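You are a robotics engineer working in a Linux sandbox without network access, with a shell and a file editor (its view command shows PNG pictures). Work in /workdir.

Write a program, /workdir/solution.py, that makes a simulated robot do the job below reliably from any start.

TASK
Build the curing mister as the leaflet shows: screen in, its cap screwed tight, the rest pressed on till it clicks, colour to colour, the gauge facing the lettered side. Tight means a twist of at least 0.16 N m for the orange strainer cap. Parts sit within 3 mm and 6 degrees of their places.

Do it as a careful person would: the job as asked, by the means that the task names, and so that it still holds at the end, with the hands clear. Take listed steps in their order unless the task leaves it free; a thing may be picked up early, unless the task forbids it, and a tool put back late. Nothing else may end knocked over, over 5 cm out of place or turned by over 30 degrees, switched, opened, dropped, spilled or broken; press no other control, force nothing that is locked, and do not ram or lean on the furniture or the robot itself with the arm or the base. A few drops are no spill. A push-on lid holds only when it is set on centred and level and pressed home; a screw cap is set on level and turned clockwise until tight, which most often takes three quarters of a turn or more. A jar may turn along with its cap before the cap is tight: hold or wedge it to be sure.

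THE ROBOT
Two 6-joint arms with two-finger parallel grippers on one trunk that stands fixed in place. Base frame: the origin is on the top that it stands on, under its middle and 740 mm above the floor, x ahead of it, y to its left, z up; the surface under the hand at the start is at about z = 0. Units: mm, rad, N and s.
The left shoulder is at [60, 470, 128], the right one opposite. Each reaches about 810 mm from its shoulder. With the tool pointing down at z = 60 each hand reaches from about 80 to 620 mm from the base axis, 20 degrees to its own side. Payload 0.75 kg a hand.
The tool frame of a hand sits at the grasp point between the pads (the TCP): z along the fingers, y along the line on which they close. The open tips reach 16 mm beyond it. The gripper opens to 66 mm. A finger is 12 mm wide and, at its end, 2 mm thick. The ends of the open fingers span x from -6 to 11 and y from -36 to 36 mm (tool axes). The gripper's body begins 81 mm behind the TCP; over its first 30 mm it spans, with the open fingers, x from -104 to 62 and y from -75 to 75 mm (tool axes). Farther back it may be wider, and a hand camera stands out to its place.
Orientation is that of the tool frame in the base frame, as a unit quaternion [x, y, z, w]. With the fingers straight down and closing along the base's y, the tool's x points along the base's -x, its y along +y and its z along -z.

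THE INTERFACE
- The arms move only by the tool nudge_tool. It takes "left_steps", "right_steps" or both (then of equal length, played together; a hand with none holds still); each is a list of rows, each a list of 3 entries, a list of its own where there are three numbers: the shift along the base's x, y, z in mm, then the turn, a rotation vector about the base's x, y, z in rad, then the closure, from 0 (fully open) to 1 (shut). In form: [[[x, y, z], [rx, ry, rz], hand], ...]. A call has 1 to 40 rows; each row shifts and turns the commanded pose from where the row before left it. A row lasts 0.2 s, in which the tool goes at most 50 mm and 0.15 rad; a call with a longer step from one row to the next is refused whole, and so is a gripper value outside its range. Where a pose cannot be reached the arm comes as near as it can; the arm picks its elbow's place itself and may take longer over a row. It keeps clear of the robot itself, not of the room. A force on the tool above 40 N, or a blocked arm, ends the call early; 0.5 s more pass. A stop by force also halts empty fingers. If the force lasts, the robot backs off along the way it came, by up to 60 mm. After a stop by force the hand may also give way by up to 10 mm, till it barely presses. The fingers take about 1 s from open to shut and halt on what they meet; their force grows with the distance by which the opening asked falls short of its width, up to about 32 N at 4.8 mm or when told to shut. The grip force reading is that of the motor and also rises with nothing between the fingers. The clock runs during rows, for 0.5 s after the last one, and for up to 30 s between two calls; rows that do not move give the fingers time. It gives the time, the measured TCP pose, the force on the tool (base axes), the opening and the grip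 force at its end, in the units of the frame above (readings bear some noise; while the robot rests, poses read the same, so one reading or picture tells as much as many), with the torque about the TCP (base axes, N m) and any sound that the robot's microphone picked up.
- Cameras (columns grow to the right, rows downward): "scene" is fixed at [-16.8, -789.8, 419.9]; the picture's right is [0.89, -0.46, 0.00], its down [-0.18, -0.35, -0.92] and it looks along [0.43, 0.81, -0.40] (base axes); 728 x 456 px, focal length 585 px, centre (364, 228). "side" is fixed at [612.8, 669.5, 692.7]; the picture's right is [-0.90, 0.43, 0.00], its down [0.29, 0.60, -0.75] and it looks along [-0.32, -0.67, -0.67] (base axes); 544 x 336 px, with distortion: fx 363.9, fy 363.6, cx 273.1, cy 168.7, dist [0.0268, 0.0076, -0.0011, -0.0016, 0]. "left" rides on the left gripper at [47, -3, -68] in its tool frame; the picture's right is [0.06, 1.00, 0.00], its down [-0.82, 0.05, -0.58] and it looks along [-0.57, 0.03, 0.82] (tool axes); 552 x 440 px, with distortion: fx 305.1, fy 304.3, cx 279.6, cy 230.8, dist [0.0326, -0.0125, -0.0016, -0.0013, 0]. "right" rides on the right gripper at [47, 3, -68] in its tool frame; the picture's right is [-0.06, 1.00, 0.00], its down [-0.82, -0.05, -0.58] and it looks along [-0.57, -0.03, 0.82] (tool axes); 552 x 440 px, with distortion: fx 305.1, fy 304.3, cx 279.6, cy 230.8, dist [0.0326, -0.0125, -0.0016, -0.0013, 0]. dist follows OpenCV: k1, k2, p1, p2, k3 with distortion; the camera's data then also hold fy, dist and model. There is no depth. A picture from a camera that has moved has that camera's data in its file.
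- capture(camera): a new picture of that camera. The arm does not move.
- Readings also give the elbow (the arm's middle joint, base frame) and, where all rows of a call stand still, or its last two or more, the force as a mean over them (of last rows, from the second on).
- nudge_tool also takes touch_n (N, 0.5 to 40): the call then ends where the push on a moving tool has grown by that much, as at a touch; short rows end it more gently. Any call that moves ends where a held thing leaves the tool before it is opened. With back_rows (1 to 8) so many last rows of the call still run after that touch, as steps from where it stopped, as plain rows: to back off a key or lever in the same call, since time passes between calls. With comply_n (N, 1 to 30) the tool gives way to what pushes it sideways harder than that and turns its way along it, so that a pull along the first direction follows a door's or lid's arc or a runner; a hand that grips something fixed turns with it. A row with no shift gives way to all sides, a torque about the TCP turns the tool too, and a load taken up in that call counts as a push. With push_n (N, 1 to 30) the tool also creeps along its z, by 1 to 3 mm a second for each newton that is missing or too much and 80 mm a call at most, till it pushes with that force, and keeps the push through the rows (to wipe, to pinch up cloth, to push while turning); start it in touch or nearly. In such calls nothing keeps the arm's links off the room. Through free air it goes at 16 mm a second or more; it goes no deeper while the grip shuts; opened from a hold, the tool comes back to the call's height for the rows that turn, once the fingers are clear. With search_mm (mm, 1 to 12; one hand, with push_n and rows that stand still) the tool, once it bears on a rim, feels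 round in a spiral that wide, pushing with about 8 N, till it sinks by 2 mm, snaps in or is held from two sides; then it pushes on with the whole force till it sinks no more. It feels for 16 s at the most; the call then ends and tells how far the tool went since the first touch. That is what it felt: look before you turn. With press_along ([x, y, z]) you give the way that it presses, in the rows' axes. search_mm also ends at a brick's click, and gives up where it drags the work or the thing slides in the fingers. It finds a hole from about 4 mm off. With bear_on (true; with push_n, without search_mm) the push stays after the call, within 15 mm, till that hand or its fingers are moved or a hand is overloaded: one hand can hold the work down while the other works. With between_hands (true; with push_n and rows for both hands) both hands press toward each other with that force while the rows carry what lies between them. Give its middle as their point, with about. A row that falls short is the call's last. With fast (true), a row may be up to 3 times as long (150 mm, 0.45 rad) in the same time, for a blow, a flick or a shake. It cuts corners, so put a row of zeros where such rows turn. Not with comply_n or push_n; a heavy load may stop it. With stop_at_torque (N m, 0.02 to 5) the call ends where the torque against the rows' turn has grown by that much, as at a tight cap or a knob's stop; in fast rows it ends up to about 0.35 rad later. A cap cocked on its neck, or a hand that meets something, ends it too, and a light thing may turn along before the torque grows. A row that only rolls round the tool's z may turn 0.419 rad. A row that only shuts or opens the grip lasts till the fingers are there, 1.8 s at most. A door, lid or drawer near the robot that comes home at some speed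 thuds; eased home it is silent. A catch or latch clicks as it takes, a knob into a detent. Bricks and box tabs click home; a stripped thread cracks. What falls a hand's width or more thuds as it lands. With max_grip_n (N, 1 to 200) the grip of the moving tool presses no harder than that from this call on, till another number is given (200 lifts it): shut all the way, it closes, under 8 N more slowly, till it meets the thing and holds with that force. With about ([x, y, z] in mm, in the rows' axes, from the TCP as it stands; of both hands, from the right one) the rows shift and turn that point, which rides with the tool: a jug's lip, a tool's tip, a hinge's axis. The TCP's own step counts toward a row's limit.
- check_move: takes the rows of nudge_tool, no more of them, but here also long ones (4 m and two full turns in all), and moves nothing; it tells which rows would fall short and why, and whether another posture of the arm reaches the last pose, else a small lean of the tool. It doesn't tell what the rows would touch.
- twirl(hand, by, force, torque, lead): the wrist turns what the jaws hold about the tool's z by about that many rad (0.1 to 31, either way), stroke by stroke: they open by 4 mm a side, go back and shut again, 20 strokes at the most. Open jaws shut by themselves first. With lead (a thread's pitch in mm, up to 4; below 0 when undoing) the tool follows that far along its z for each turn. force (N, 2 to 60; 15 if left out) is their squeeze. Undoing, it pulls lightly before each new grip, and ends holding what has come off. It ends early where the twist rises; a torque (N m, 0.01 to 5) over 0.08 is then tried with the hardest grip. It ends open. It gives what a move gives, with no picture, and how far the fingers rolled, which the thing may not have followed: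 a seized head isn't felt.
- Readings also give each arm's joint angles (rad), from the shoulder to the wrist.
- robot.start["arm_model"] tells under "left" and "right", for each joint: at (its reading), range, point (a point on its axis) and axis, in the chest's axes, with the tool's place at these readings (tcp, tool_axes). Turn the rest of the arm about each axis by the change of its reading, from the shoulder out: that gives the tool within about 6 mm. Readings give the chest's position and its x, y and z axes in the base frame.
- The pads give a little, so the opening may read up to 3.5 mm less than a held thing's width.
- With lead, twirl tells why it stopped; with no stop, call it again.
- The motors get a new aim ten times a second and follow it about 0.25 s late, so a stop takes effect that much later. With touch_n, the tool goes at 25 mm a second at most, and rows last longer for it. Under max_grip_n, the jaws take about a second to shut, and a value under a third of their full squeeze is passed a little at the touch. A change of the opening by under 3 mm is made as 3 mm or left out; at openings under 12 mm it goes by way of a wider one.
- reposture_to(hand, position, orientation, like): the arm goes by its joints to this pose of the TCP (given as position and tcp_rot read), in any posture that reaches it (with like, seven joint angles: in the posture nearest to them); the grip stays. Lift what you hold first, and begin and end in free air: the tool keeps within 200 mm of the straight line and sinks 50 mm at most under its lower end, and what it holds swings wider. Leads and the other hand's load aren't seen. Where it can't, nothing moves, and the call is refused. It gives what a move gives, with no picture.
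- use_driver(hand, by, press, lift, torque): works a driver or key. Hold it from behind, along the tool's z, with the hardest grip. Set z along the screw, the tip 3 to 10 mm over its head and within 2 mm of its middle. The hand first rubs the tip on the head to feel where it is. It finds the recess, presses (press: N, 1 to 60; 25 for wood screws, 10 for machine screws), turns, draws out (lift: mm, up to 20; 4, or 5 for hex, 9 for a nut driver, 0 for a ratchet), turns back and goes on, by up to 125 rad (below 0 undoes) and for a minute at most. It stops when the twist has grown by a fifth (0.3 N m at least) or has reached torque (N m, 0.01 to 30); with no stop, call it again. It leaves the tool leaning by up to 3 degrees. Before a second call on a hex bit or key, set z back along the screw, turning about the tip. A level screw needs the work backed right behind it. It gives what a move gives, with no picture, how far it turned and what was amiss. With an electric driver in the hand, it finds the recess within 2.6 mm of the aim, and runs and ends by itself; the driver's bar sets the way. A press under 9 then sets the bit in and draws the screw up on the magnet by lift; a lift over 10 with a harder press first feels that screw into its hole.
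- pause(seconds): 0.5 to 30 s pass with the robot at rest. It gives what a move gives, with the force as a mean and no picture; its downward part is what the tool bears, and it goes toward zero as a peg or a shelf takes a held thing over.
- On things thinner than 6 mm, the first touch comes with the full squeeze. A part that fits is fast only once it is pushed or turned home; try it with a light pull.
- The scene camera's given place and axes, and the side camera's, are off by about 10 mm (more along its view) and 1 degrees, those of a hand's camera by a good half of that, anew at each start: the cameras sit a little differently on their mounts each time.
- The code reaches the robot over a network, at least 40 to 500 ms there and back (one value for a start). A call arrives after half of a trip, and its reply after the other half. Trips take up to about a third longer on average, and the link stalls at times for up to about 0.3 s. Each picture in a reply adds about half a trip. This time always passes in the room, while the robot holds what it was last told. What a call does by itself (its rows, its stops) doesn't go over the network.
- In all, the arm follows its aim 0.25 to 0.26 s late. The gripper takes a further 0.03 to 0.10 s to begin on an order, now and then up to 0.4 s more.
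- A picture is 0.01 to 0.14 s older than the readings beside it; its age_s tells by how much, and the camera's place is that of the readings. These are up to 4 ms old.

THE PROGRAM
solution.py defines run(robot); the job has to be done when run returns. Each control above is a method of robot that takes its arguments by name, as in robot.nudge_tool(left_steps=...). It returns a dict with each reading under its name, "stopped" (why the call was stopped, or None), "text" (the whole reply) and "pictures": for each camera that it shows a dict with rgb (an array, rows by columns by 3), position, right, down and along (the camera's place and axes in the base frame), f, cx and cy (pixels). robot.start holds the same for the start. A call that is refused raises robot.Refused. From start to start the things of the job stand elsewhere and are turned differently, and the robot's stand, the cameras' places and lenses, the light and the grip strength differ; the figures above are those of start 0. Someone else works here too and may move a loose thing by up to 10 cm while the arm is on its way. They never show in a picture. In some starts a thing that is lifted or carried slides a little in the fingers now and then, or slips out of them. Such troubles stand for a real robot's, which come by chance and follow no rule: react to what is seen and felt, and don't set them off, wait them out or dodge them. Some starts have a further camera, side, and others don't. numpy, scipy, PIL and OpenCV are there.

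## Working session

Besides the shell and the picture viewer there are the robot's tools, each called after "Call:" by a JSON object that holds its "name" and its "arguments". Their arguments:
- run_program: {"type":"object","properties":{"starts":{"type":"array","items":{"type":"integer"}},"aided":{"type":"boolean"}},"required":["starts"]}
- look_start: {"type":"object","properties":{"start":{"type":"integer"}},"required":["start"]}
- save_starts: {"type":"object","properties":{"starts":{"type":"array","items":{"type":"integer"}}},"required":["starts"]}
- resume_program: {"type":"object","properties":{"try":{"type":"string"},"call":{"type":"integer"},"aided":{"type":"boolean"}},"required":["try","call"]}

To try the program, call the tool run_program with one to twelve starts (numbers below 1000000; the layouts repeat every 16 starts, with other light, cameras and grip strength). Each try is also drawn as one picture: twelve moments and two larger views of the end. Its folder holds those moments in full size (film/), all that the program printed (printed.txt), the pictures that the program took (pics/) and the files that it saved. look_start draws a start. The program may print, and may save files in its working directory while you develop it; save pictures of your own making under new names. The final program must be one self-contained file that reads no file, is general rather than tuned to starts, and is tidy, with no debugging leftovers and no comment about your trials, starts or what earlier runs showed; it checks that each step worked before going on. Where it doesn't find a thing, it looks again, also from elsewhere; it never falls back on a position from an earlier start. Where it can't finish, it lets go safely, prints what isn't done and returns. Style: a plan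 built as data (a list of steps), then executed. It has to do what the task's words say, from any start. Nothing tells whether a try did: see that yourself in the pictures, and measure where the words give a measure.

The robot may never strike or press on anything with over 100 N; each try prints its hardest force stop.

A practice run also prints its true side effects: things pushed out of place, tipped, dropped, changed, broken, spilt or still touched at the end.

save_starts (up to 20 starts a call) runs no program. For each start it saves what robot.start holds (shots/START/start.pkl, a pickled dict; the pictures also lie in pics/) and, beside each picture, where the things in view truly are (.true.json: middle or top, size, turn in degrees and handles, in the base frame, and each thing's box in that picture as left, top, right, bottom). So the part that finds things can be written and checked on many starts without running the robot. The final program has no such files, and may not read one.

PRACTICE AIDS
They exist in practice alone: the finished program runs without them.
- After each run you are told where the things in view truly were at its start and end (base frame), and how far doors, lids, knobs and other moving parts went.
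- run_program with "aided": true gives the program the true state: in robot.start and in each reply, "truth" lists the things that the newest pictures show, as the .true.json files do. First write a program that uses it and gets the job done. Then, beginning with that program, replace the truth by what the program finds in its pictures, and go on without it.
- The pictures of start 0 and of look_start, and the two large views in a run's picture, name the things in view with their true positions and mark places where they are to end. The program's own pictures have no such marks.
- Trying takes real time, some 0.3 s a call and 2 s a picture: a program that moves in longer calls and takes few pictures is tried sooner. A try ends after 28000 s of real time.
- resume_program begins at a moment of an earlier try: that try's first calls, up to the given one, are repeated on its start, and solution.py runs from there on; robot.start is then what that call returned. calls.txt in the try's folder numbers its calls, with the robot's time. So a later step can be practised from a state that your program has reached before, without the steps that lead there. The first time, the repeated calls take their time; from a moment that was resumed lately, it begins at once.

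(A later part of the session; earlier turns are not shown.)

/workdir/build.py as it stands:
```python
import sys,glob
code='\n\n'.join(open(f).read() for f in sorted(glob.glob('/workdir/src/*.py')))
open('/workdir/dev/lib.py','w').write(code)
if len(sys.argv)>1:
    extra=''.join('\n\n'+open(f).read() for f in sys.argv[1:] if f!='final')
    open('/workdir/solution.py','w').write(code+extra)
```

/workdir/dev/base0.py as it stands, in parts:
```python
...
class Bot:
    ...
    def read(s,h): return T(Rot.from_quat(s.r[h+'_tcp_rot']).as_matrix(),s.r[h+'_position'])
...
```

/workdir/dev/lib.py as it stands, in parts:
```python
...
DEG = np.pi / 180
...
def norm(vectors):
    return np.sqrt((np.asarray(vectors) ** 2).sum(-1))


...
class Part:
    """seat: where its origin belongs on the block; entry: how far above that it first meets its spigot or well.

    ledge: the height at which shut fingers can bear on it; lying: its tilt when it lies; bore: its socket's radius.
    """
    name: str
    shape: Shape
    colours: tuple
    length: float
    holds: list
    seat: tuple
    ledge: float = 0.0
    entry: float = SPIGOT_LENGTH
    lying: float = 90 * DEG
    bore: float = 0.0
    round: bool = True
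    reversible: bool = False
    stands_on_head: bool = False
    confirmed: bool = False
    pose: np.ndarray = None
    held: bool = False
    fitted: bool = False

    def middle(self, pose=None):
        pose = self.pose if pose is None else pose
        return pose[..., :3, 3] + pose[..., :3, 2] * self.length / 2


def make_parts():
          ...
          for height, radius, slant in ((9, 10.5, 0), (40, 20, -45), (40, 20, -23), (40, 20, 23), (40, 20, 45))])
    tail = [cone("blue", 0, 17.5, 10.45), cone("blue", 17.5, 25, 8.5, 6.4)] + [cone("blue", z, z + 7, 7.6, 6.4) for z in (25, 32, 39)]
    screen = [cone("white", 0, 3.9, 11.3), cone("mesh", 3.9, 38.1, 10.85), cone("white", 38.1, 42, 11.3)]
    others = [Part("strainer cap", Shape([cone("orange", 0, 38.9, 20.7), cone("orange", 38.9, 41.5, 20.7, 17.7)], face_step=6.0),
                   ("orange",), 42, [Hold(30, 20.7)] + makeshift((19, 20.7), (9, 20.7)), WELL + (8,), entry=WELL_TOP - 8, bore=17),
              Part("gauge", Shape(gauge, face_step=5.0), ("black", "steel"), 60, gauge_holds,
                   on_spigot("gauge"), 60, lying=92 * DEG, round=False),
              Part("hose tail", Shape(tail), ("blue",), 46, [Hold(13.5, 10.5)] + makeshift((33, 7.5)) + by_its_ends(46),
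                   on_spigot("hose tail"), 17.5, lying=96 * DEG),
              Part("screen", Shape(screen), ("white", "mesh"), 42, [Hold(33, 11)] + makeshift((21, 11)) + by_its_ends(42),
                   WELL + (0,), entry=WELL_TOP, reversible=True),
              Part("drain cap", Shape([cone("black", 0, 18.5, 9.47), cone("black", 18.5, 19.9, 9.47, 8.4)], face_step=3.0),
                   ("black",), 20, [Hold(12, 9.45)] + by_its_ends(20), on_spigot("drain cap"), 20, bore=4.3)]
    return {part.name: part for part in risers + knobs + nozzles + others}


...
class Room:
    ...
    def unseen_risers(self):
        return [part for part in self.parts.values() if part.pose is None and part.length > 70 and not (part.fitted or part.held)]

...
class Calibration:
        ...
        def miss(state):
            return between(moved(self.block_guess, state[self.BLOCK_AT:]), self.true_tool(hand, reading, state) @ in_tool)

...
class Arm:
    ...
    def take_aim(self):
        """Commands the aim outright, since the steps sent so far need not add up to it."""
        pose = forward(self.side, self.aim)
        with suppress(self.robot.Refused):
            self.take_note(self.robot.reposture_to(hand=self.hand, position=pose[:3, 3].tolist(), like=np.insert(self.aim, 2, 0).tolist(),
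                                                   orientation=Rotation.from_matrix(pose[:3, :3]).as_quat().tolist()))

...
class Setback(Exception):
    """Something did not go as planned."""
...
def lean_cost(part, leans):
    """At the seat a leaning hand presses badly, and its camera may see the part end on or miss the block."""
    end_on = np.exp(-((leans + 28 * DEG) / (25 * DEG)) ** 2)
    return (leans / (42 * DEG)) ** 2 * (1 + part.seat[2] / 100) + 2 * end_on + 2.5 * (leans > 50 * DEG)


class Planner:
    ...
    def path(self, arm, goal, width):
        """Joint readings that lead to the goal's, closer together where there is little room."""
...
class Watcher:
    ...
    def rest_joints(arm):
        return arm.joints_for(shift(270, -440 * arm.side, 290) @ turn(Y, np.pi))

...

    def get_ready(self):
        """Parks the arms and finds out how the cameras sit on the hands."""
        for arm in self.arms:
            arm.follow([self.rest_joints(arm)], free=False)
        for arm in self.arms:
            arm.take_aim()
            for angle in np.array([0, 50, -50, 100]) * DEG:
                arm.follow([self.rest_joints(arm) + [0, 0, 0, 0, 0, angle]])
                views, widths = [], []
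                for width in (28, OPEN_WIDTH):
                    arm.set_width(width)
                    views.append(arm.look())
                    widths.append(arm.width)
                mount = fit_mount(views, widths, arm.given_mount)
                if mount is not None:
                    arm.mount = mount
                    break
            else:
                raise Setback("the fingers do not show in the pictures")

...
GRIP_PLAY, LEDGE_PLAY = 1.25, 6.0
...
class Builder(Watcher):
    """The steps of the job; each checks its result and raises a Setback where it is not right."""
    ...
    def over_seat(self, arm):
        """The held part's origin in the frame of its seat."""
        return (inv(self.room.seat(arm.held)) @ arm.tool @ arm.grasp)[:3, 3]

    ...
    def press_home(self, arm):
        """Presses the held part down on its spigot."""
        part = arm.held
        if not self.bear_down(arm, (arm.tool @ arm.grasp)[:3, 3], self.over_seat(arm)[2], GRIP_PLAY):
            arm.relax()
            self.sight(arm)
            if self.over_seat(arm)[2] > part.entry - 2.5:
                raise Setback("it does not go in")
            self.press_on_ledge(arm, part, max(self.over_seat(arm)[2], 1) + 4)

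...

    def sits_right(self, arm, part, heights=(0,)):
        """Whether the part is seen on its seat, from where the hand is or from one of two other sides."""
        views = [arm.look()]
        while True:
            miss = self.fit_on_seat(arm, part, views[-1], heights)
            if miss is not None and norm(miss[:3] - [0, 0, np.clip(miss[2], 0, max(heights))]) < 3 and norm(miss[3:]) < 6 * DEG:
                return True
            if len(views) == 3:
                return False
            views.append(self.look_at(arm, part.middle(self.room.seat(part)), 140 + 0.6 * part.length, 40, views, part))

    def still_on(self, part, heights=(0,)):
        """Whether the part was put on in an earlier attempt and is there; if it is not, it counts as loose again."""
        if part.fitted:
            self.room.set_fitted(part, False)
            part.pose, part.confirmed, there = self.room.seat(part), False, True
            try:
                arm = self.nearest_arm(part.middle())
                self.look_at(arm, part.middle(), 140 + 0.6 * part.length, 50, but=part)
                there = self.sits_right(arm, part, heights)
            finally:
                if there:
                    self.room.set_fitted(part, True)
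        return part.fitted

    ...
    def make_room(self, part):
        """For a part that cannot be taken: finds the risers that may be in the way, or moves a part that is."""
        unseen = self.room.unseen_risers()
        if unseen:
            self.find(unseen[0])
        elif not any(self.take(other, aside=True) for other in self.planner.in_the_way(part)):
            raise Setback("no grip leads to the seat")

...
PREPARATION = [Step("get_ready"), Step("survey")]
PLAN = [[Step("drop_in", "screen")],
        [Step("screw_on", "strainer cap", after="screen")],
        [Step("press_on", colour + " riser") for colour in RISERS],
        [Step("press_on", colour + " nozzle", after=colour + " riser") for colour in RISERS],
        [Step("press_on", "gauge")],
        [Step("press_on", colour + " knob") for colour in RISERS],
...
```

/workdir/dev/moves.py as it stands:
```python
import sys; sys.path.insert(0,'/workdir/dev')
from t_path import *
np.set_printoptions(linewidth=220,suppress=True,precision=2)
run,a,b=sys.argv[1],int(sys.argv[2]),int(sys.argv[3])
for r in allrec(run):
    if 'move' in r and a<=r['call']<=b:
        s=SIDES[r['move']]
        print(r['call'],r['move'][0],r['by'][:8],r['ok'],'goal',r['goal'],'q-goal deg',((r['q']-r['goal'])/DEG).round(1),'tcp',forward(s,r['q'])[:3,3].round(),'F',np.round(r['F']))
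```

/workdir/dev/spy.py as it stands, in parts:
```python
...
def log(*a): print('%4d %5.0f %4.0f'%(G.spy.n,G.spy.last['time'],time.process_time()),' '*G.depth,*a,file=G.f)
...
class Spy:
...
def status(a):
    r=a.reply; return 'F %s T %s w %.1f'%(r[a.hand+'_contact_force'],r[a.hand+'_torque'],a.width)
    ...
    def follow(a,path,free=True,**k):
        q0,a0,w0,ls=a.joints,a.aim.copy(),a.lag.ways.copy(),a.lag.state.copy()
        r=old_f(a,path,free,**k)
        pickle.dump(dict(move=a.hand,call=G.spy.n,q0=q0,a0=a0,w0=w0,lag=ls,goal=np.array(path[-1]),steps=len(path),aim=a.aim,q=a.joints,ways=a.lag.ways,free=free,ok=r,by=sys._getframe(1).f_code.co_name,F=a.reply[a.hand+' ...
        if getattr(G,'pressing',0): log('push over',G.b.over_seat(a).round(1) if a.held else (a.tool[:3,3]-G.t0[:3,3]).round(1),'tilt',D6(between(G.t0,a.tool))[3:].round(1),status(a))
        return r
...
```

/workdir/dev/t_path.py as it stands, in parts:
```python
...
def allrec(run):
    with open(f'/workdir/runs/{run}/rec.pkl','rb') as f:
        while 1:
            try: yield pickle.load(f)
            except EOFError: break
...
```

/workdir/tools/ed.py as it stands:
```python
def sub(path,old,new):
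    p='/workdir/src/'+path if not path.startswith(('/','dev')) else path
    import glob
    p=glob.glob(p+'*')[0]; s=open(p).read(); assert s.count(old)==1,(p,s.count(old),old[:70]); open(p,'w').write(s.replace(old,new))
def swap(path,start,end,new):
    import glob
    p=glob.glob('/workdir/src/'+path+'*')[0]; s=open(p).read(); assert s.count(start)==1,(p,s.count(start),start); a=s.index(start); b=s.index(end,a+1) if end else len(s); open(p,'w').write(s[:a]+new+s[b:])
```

View /workdir/view/m.png

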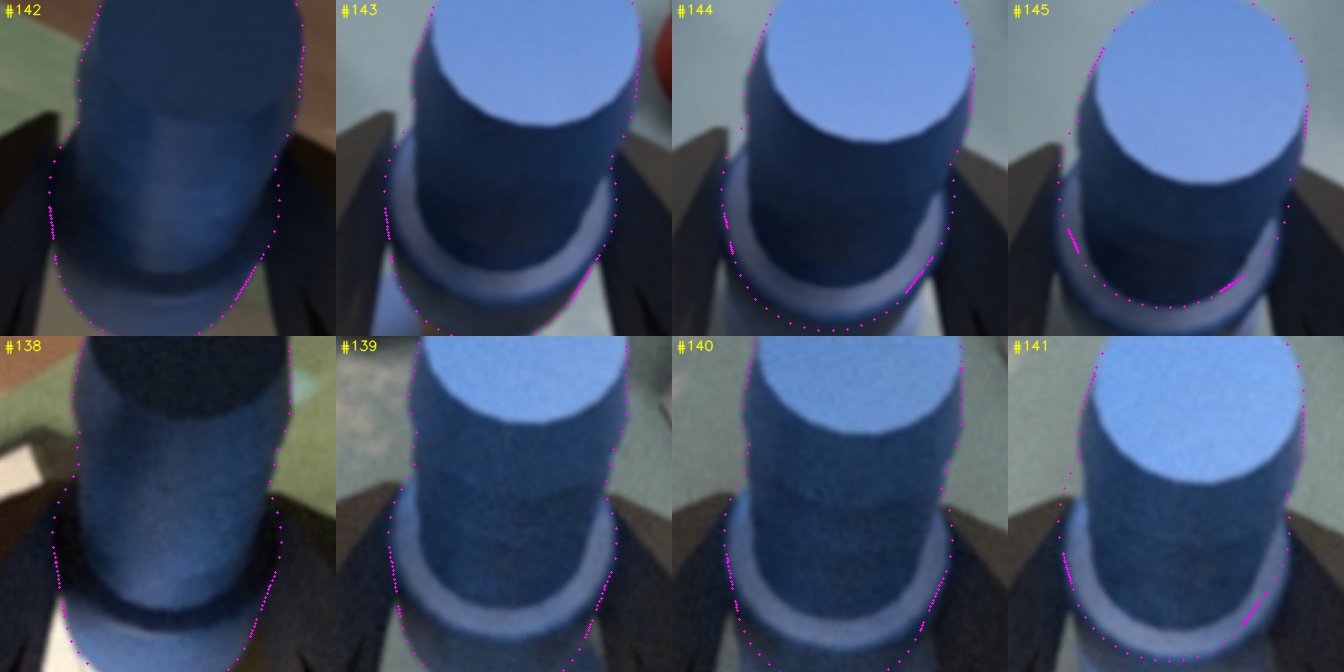

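```bash
cd /workdir; cat > /tmp/e1.py <<'EOF'
exec(open('/workdir/tools/ed.py').read())
sub('25','''    ledge: the height at which shut fingers can bear on it; lying: its tilt when it lies; bore: its socket's radius.
''','''    ledge: the height at which shut fingers can bear on it; lying: its tilt when it lies; bore: its socket's radius;
    hides_foot: seen from above, its foot cannot be told from its washer.
''')
sub('25','''    stands_on_head: bool = False
''','''    stands_on_head: bool = False
    hides_foot: bool = False
''')
sub('25','17.5, lying=96 * DEG),','17.5, lying=96 * DEG, hides_foot=True),')
sub('60','''    end_on = np.exp(-((leans + 28 * DEG) / (25 * DEG)) ** 2)
''','''    end_on = np.exp(-((leans + 28 * DEG) / (25 * DEG)) ** 2) + 2 * part.hides_foot * (leans < -20 * DEG)
''')
sub('70','''    def get_ready(self):
        """Parks the arms and finds out how the cameras sit on the hands."""
        for arm in self.arms:
            arm.follow([self.rest_joints(arm)], free=False)
''','''    def fold(self, arm):
        """Takes the arm to its rest, gently at first, since a stretched arm reads its own friction as a large force."""
        shares = np.linspace(0, 1, 30)[1:, None] ** 2
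        if not any(arm.follow(list(arm.joints + shares * (self.rest_joints(arm) - arm.joints)), free=False) for _ in range(4)):
            raise Setback("the arm does not get to its rest")

    def get_ready(self):
        """Parks the arms and finds out how the cameras sit on the hands."""
        for arm in self.arms:
            self.fold(arm)
''')
sub('80','''            if self.over_seat(arm)[2] > part.entry - 2.5:
                raise''','''            if self.over_seat(arm)[2] > part.entry - 2.5 or norm(self.over_seat(arm)[:2]) > LEDGE_PLAY:
                raise''')
sub('80','''    def sits_right(self, arm, part, heights=(0,)):''','''    def sits_right(self, arm, part, heights=(0,), slant=6 * DEG):''')
sub('80','''norm(miss[3:]) < 6 * DEG:
                return True''','''norm(miss[3:]) < slant:
                return True''')
sub('80','there = self.sits_right(arm, part, heights)','there = self.sits_right(arm, part, heights, 11 * DEG)')
sub('80','''        unseen = self.room.unseen_risers()
        if unseen:''','''        unseen, part.confirmed = self.room.unseen_risers(), False
        if unseen:''')
sub('80','"""For a part that cannot be taken: finds the risers that may be in the way, or moves a part that is."""','"""For a part that cannot be taken: doubts its pose, and finds the risers that may be in the way or moves a part that is."""')
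EOF
python3 /tmp/e1.py; cat > dev/x_ready.py <<'EOF'
def choose(spy):
    PREPARATION[:]=PREPARATION[:1]; PLAN[:]=[]
EOF
python3 build.py dev/spy.py dev/x_ready.py; cd /tmp && python3 -c "import sys; sys.path.insert(0,'/workdir'); import solution"; cd /workdir/dev; python3 - <<'EOF'
from t_path import *
for run in sorted(r.split('/')[-1] for a in ('022','023','019','018') for r in glob.glob('/workdir/runs/'+a+'*')):
    q=[]
    for r in allrec(run):
        if 'move' in r: q.append((r['q0'][2].round(2),r['ok']))
        if len(q)==2: break
    print(run[-2:],*['%.2f%s'%(a,'' if b else '!') for a,b in q],end=' | ')
EOF
```

```text
32 0.99 1.37 | 33 0.80 1.34 | 34 1.06 1.37 | 35 1.25 1.38 | 36 0.88 1.38 | 37 1.03 1.37 | 38 0.97 1.30 | 39 0.96 1.38 | 40 0.90 1.31 | 41 0.99 1.46 | 42 0.76 1.25 | 43 0.68 1.44 | 44 0.80 1.33 | 45 0.91 1.33 | 46 0.97 1.42 | 47 0.73 1.41 | 48 0.94 1.19 | 49 1.12 1.11 | 50 0.99 1.21 | 51 1.09 1.27 | 52 0.88 1.41 | 53 1.05 1.41 | 54 1.18 1.51 | 55 0.90 1.29 | 56 0.87 1.36 | 57 0.54! 1.48 | 58 0.71 1.39 | 59 0.94 1.52 | 60 1.13 1.40 | 61 0.86 1.42 | 62 0.79 1.47 | 63 0.62 1.24 | 64 1.12 1.41 | 65 0.89 1.21 | 66 0.91 1.40 | 69 0.99 1.37 | 
```

Call:
{"name": "run_program", "arguments": {"starts": [57], "aided": true}}

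```text
start 57: the program ran to its end; ended at 32 s after 18 calls; force stops 4, the hardest at 40 N; side effects: none; picture: runs/024_start57/film.png
truly, at the start (base frame, mm): mister block middle [401.0, 55.0, 36.0], turned 79.0 degrees; strainer screen middle [268.0, 204.0, 33.0], turned -103.0 degrees; red riser middle [398.0, -355.0, 20.0], turned -36.0 degrees; red nozzle middle [472.0, -360.0, 22.0], turned 18.0 degrees; red tap knob middle [163.0, -250.0, 14.0], turned -101.0 degrees; yellow riser middle [413.0, -315.0, 64.0], turned -90.0 degrees; yellow nozzle middle [428.0, -413.0, 9.0], turned 41.0 degrees; yellow tap knob middle [166.0, -178.0, 14.0], turned 103.0 degrees; green riser middle [413.0, -245.0, 76.0], turned -90.0 degrees; green nozzle middle [338.0, -196.0, 22.0], turned 147.0 degrees; green tap knob middle [291.0, -250.0, 26.0], turned -36.0 degrees; pressure gauge middle [483.0, 292.0, 22.0], turned 161.0 degrees; blue hose tail middle [414.0, 397.0, 22.0], turned 3.0 degrees; black drain cap middle [289.0, 312.0, 22.0], turned 8.0 degrees; orange strainer cap middle [142.0, 283.0, 21.0], turned -96.0 degrees; mister ware board middle [353.0, 50.0, 12.0], turned -90.0 degrees
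truly, at the end (base frame, mm): mister block middle [401.0, 55.0, 36.0], turned 79.0 degrees; strainer screen middle [268.0, 204.0, 33.0], turned -103.0 degrees; red riser middle [398.0, -355.0, 20.0], turned -36.0 degrees; red nozzle middle [472.0, -360.0, 22.0], turned 18.0 degrees; red tap knob middle [163.0, -250.0, 14.0], turned -101.0 degrees; yellow riser middle [413.0, -315.0, 64.0], turned -90.0 degrees; yellow nozzle middle [428.0, -413.0, 9.0], turned 41.0 degrees; yellow tap knob middle [166.0, -178.0, 14.0], turned 103.0 degrees; green riser middle [413.0, -245.0, 76.0], turned -90.0 degrees; green nozzle middle [338.0, -196.0, 22.0], turned 147.0 degrees; green tap knob middle [291.0, -250.0, 26.0], turned -36.0 degrees; pressure gauge middle [483.0, 292.0, 22.0], turned 161.0 degrees; blue hose tail middle [414.0, 397.0, 22.0], turned 3.0 degrees; black drain cap middle [289.0, 312.0, 22.0], turned 8.0 degrees; orange strainer cap middle [142.0, 283.0, 21.0], turned -96.0 degrees; yellow cloth middle [119.0, 672.0, 21.0], its own corners [[70.0, 698.0, 1.0], [133.0, 585.0, 3.0], [111.0, 724.0, 53.0], [172.0, 772.0, 1.0]], 18% lying open
```

```bash
cd /workdir; cut -c1-160 runs/024_start57/log.txt; cd dev; python3 moves.py 024_start57 0 12; python3 - <<'EOF'
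from t_path import *
for r in allrec('024_start57'):
    if 'move' in r: print(r['q0'],r['q'],r['F'])
EOF
```

```text
   0     0    1  /workdir/runs/024_start57
   0     0    1  get_ready 
   1     1    1   !! stopped stopped in row 4 (left hand): the force on the tool passed its limit at 40 N (the readings are from after the stop); the commanded 
   2     3    1   !! stopped stopped in row 5 (left hand): the force on the tool passed its limit at 40 N (the readings are from after the stop); the commanded 
   3     5    1   !! stopped stopped in row 6 (left hand): the force on the tool passed its limit at 40 N (the readings are from after the stop); the commanded 
   4     6    1   !! stopped stopped in row 6 (left hand): the force on the tool passed its limit at 40 N (the readings are from after the stop); the commanded 
   4     6    1   SETBACK in get_ready the arm does not get to its rest
   4     6    1  recover 
   4     6    1  get_ready 
  18    32    1  finish 
  18    32    1  END
1 l <genexpr False goal [ 0.14 -0.46  1.81 -0.    1.79  0.14] q-goal deg [ 46.7  63.5 -72.1  -0.1   8.1  46.7] tcp [354.  54. 241.] F [ 13. -18.  14.]
2 l <genexpr False goal [ 0.14 -0.46  1.81 -0.    1.79  0.14] q-goal deg [ 46.3  62.7 -70.9  -0.    8.   46.2] tcp [354.  58. 243.] F [-12.  17. -11.]
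3 l <genexpr False goal [ 0.14 -0.46  1.81 -0.    1.79  0.14] q-goal deg [ 45.7  62.2 -69.9  -0.    8.   45.6] tcp [357.  64. 242.] F [-3.  4. -2.]
4 l <genexpr False goal [ 0.14 -0.46  1.81 -0.    1.79  0.14] q-goal deg [ 44.9  61.3 -68.6   0.1   7.9  44.8] tcp [361.  70. 243.] F [-1.  3.  1.]
5 l <genexpr True goal [ 0.14 -0.46  1.81 -0.    1.79  0.14] q-goal deg [ 1.7  0.3  0.9 -0.5 -0.7  1.7] tcp [270. 435. 284.] F [11. -5. 11.]
6 r <genexpr True goal [ 0.14 -0.46  1.81 -0.    1.79  0.14] q-goal deg [-0.3 -0.1 -0.8  0.4  0.3 -0.3] tcp [ 270. -440.  294.] F [11.  2.  8.]
8 l get_read True goal [ 0.14 -0.46  1.81 -0.    1.79  0.14] q-goal deg [-0.5  0.1  0.6  0.2 -0.2 -0.3] tcp [270. 441. 287.] F [-0. -0. -8.]
[ 0.97  0.67  0.54 -0.    1.94  0.97] [ 0.96  0.65  0.55 -0.    1.94  0.96] [12.8, -18.1, 13.5]
[ 0.96  0.65  0.55 -0.    1.94  0.96] [ 0.95  0.63  0.57 -0.    1.93  0.95] [-12.0, 17.4, -10.9]
[ 0.95  0.63  0.57 -0.    1.93  0.95] [ 0.94  0.62  0.59 -0.    1.93  0.94] [-2.7, 4.2, -1.5]
[ 0.94  0.62  0.59 -0.    1.93  0.94] [0.93 0.61 0.61 0.   1.93 0.92] [-0.9, 2.7, 1.1]
[0.93 0.61 0.61 0.   1.93 0.92] [ 0.17 -0.46  1.83 -0.01  1.78  0.17] [11.4, -4.6, 11.4]
[ 0.44  0.06  1.48 -0.    1.61  0.44] [ 0.14 -0.46  1.8   0.01  1.8   0.14] [10.6, 2.4, 7.8]
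[ 0.15 -0.46  1.83 -0.01  1.78  0.15] [ 0.13 -0.46  1.82  0.    1.79  0.14] [-0.3, -0.5, -8.0]
[ 0.13 -0.47  1.81  0.    1.8   0.14] [ 0.15 -0.46  1.81 -0.    1.79  0.14] [-7.6, -2.8, -4.5]
```

```bash
cd /workdir; cat > dev/x_ready.py <<'EOF'
def choose(spy):
    PREPARATION[:]=PREPARATION[:1]; PLAN[:]=[]
    def fold(s,arm):
        q0=arm.joints
        if arm.hand=='left':
            arm.aim=s.rest_joints(arm); arm.take_aim(); log('reposture',arm.joints,status(arm))
            for q2 in (0.5,0.4):
                q=q0.copy(); q[1]-=0.15; q[2]=q2; q[4]+=0.15+q0[2]-q2; arm.aim=q; arm.take_aim(); log('out',arm.joints,status(arm))
                arm.aim=s.rest_joints(arm); arm.take_aim(); log('reposture',arm.joints,status(arm))
    Builder.fold=fold
EOF
python3 build.py dev/spy.py dev/x_ready.py
```

```text
(no output)
```

Call:
{"name": "run_program", "arguments": {"starts": [57], "aided": true}}

```text
start 57: the program ran to its end; ended at 22 s after 17 calls; force stops 1, the hardest at 40 N; side effects: none; picture: runs/025_start57/film.png
truly, at the start (base frame, mm): mister block middle [401.0, 55.0, 36.0], turned 79.0 degrees; strainer screen middle [268.0, 204.0, 33.0], turned -103.0 degrees; red riser middle [398.0, -355.0, 20.0], turned -36.0 degrees; red nozzle middle [472.0, -360.0, 22.0], turned 18.0 degrees; red tap knob middle [163.0, -250.0, 14.0], turned -101.0 degrees; yellow riser middle [413.0, -315.0, 64.0], turned -90.0 degrees; yellow nozzle middle [428.0, -413.0, 9.0], turned 41.0 degrees; yellow tap knob middle [166.0, -178.0, 14.0], turned 103.0 degrees; green riser middle [413.0, -245.0, 76.0], turned -90.0 degrees; green nozzle middle [338.0, -196.0, 22.0], turned 147.0 degrees; green tap knob middle [291.0, -250.0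, 26.0], turned -36.0 degrees; pressure gauge middle [483.0, 292.0, 22.0], turned 161.0 degrees; blue hose tail middle [414.0, 397.0, 22.0], turned 3.0 degrees; black drain cap middle [289.0, 312.0, 22.0], turned 8.0 degrees; orange strainer cap middle [142.0, 283.0, 21.0], turned -96.0 degrees; mister ware board middle [353.0, 50.0, 12.0], turned -90.0 degrees
truly, at the end (base frame, mm): mister block middle [401.0, 55.0, 36.0], turned 79.0 degrees; strainer screen middle [268.0, 204.0, 33.0], turned -103.0 degrees; red riser middle [398.0, -355.0, 20.0], turned -36.0 degrees; red nozzle middle [472.0, -360.0, 22.0], turned 18.0 degrees; red tap knob middle [163.0, -250.0, 14.0], turned -101.0 degrees; yellow riser middle [413.0, -315.0, 64.0], turned -90.0 degrees; yellow nozzle middle [428.0, -413.0, 9.0], turned 41.0 degrees; yellow tap knob middle [166.0, -178.0, 14.0], turned 103.0 degrees; green riser middle [413.0, -245.0, 76.0], turned -90.0 degrees; green nozzle middle [338.0, -196.0, 22.0], turned 147.0 degrees; green tap knob middle [291.0, -250.0, 26.0], turned -36.0 degrees; pressure gauge middle [483.0, 292.0, 22.0], turned 161.0 degrees; blue hose tail middle [414.0, 397.0, 22.0], turned 3.0 degrees; black drain cap middle [289.0, 312.0, 22.0], turned 8.0 degrees; orange strainer cap middle [142.0, 283.0, 21.0], turned -96.0 degrees; yellow cloth middle [119.0, 672.0, 21.0], its own corners [[70.0, 698.0, 1.0], [133.0, 585.0, 3.0], [111.0, 724.0, 53.0], [172.0, 772.0, 1.0]], 18% lying open
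```

```bash
cd /workdir; cut -c1-200 runs/025_start57/log.txt
```

```text
   0     0    1  /workdir/runs/025_start57
   0     0    1  get_ready 
   1     1    1   !! stopped stopped (left hand): the force on the tool passed its limit at 40 N (the readings are from after the stop); the commanded pose is now the measured one heard None
   1     1    1   reposture [0.92 0.62 0.64 0.   1.92 0.92] F [-20.3, 24.5, -15.5] T [-0.26, -0.37, 0.0] w 66.0
   2     2    1   out [0.96 0.57 0.51 0.   2.13 0.96] F [-1.1, 2.3, -10.2] T [-0.37, -0.15, -0.04] w 66.0
   3     5    1   reposture [ 0.15 -0.44  1.8   0.    1.8   0.15] F [11.1, -3.0, 10.9] T [-0.01, 0.44, 0.03] w 66.0
   4     7    1   out [0.96 0.48 0.5  0.   2.18 0.96] F [-15.2, 23.3, -21.2] T [-0.39, -0.25, -0.07] w 66.0
   5    10    1   reposture [ 0.14 -0.44  1.8  -0.    1.8   0.14] F [11.4, -4.1, 11.4] T [0.19, 0.45, 0.05] w 66.0
  17    22    1  finish 
  17    22    1  END
```

```bash
cd /workdir; cat > /tmp/e1.py <<'EOF'
exec(open('/workdir/tools/ed.py').read())
swap('70','    def fold(self, arm):','    def get_ready','''    def fold(self, arm):
        """Takes the arm up and to its rest; a stretched arm reads its own friction as a force that may stop it at first."""
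        arm.follow([arm.joints - [0, 0.15, 0, 0, 0, 0]], free=False)
        if not any(arm.follow([self.rest_joints(arm)], free=False) for _ in range(6)):
            raise Setback("the arm does not get to its rest")

''')
EOF
python3 /tmp/e1.py; cat > dev/x_ready.py <<'EOF'
def choose(spy):
    PREPARATION[:]=PREPARATION[:1]; PLAN[:]=[]
EOF
python3 build.py dev/spy.py dev/x_ready.py
```

```text
(no output)
```

Call:
{"name": "run_program", "arguments": {"starts": [57], "aided": true}}

```text
start 57: the program ran to its end; ended at 20 s after 16 calls; force stops 0; side effects: none; picture: runs/026_start57/film.png
truly, at the start (base frame, mm): mister block middle [401.0, 55.0, 36.0], turned 79.0 degrees; strainer screen middle [268.0, 204.0, 33.0], turned -103.0 degrees; red riser middle [398.0, -355.0, 20.0], turned -36.0 degrees; red nozzle middle [472.0, -360.0, 22.0], turned 18.0 degrees; red tap knob middle [163.0, -250.0, 14.0], turned -101.0 degrees; yellow riser middle [413.0, -315.0, 64.0], turned -90.0 degrees; yellow nozzle middle [428.0, -413.0, 9.0], turned 41.0 degrees; yellow tap knob middle [166.0, -178.0, 14.0], turned 103.0 degrees; green riser middle [413.0, -245.0, 76.0], turned -90.0 degrees; green nozzle middle [338.0, -196.0, 22.0], turned 147.0 degrees; green tap knob middle [291.0, -250.0, 26.0], turned -36.0 degrees; pressure gauge middle [483.0, 292.0, 22.0], turned 161.0 degrees; blue hose tail middle [414.0, 397.0, 22.0], turned 3.0 degrees; black drain cap middle [289.0, 312.0, 22.0], turned 8.0 degrees; orange strainer cap middle [142.0, 283.0, 21.0], turned -96.0 degrees; mister ware board middle [353.0, 50.0, 12.0], turned -90.0 degrees
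truly, at the end (base frame, mm): mister block middle [401.0, 55.0, 36.0], turned 79.0 degrees; strainer screen middle [268.0, 204.0, 33.0], turned -103.0 degrees; red riser middle [398.0, -355.0, 20.0], turned -36.0 degrees; red nozzle middle [472.0, -360.0, 22.0], turned 18.0 degrees; red tap knob middle [163.0, -250.0, 14.0], turned -101.0 degrees; yellow riser middle [413.0, -315.0, 64.0], turned -90.0 degrees; yellow nozzle middle [428.0, -413.0, 9.0], turned 41.0 degrees; yellow tap knob middle [166.0, -178.0, 14.0], turned 103.0 degrees; green riser middle [413.0, -245.0, 76.0], turned -90.0 degrees; green nozzle middle [338.0, -196.0, 22.0], turned 147.0 degrees; green tap knob middle [291.0, -250.0, 26.0], turned -36.0 degrees; pressure gauge middle [483.0, 292.0, 22.0], turned 161.0 degrees; blue hose tail middle [414.0, 397.0, 22.0], turned 3.0 degrees; black drain cap middle [289.0, 312.0, 22.0], turned 8.0 degrees; orange strainer cap middle [142.0, 283.0, 21.0], turned -96.0 degrees; yellow cloth middle [119.0, 672.0, 21.0], its own corners [[70.0, 698.0, 1.0], [133.0, 585.0, 3.0], [111.0, 724.0, 53.0], [172.0, 772.0, 1.0]], 18% lying open
```

```bash
cd /workdir; cut -c1-200 runs/026_start57/log.txt; cd dev; python3 moves.py 026_start57 0 12
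```

```text
   0     0    1  /workdir/runs/026_start57
   0     0    1  get_ready 
  16    20    1  finish 
  16    20    1  END
1 l fold True goal [ 0.97  0.52  0.54 -0.    1.94  0.97] q-goal deg [ 0.   0.6 -2.4  0.1  1.1 -0. ] tcp [339.  66. 312.] F [ 1. -4. -5.]
2 l <genexpr True goal [ 0.14 -0.46  1.81 -0.    1.79  0.14] q-goal deg [-1.3 -0.5 -1.4  1.1  1.3 -1.1] tcp [267. 441. 299.] F [12. -4. 12.]
3 r fold True goal [ 0.44 -0.09  1.48 -0.    1.61  0.44] q-goal deg [ 0.1 -0.5 -0.2  0.1  0.3  0.2] tcp [ 380. -320.  292.] F [9. 5. 3.]
4 r <genexpr True goal [ 0.14 -0.46  1.81 -0.    1.79  0.14] q-goal deg [-0.3 -0.4 -0.9  0.3  0.3 -0.2] tcp [ 270. -440.  296.] F [10.  3.  6.]
6 l get_read True goal [ 0.14 -0.46  1.81 -0.    1.79  0.14] q-goal deg [-0.1  0.4  0.2 -0.1 -0.3 -0.1] tcp [272. 440. 287.] F [-2.  1.  2.]
12 r get_read True goal [ 0.14 -0.46  1.81 -0.    1.79  0.14] q-goal deg [ 0.   0.   0.4  0.1 -0.3 -0.2] tcp [ 270. -440.  288.] F [ 1. -1.  7.]
```

```bash
cd /workdir; python3 build.py dev/spy.py; cd /tmp && python3 -c "import sys; sys.path.insert(0,'/workdir'); import solution"; rm -rf /tmp/src_027; cp -r /workdir/src /tmp/src_027
```

```text
(no output)
```

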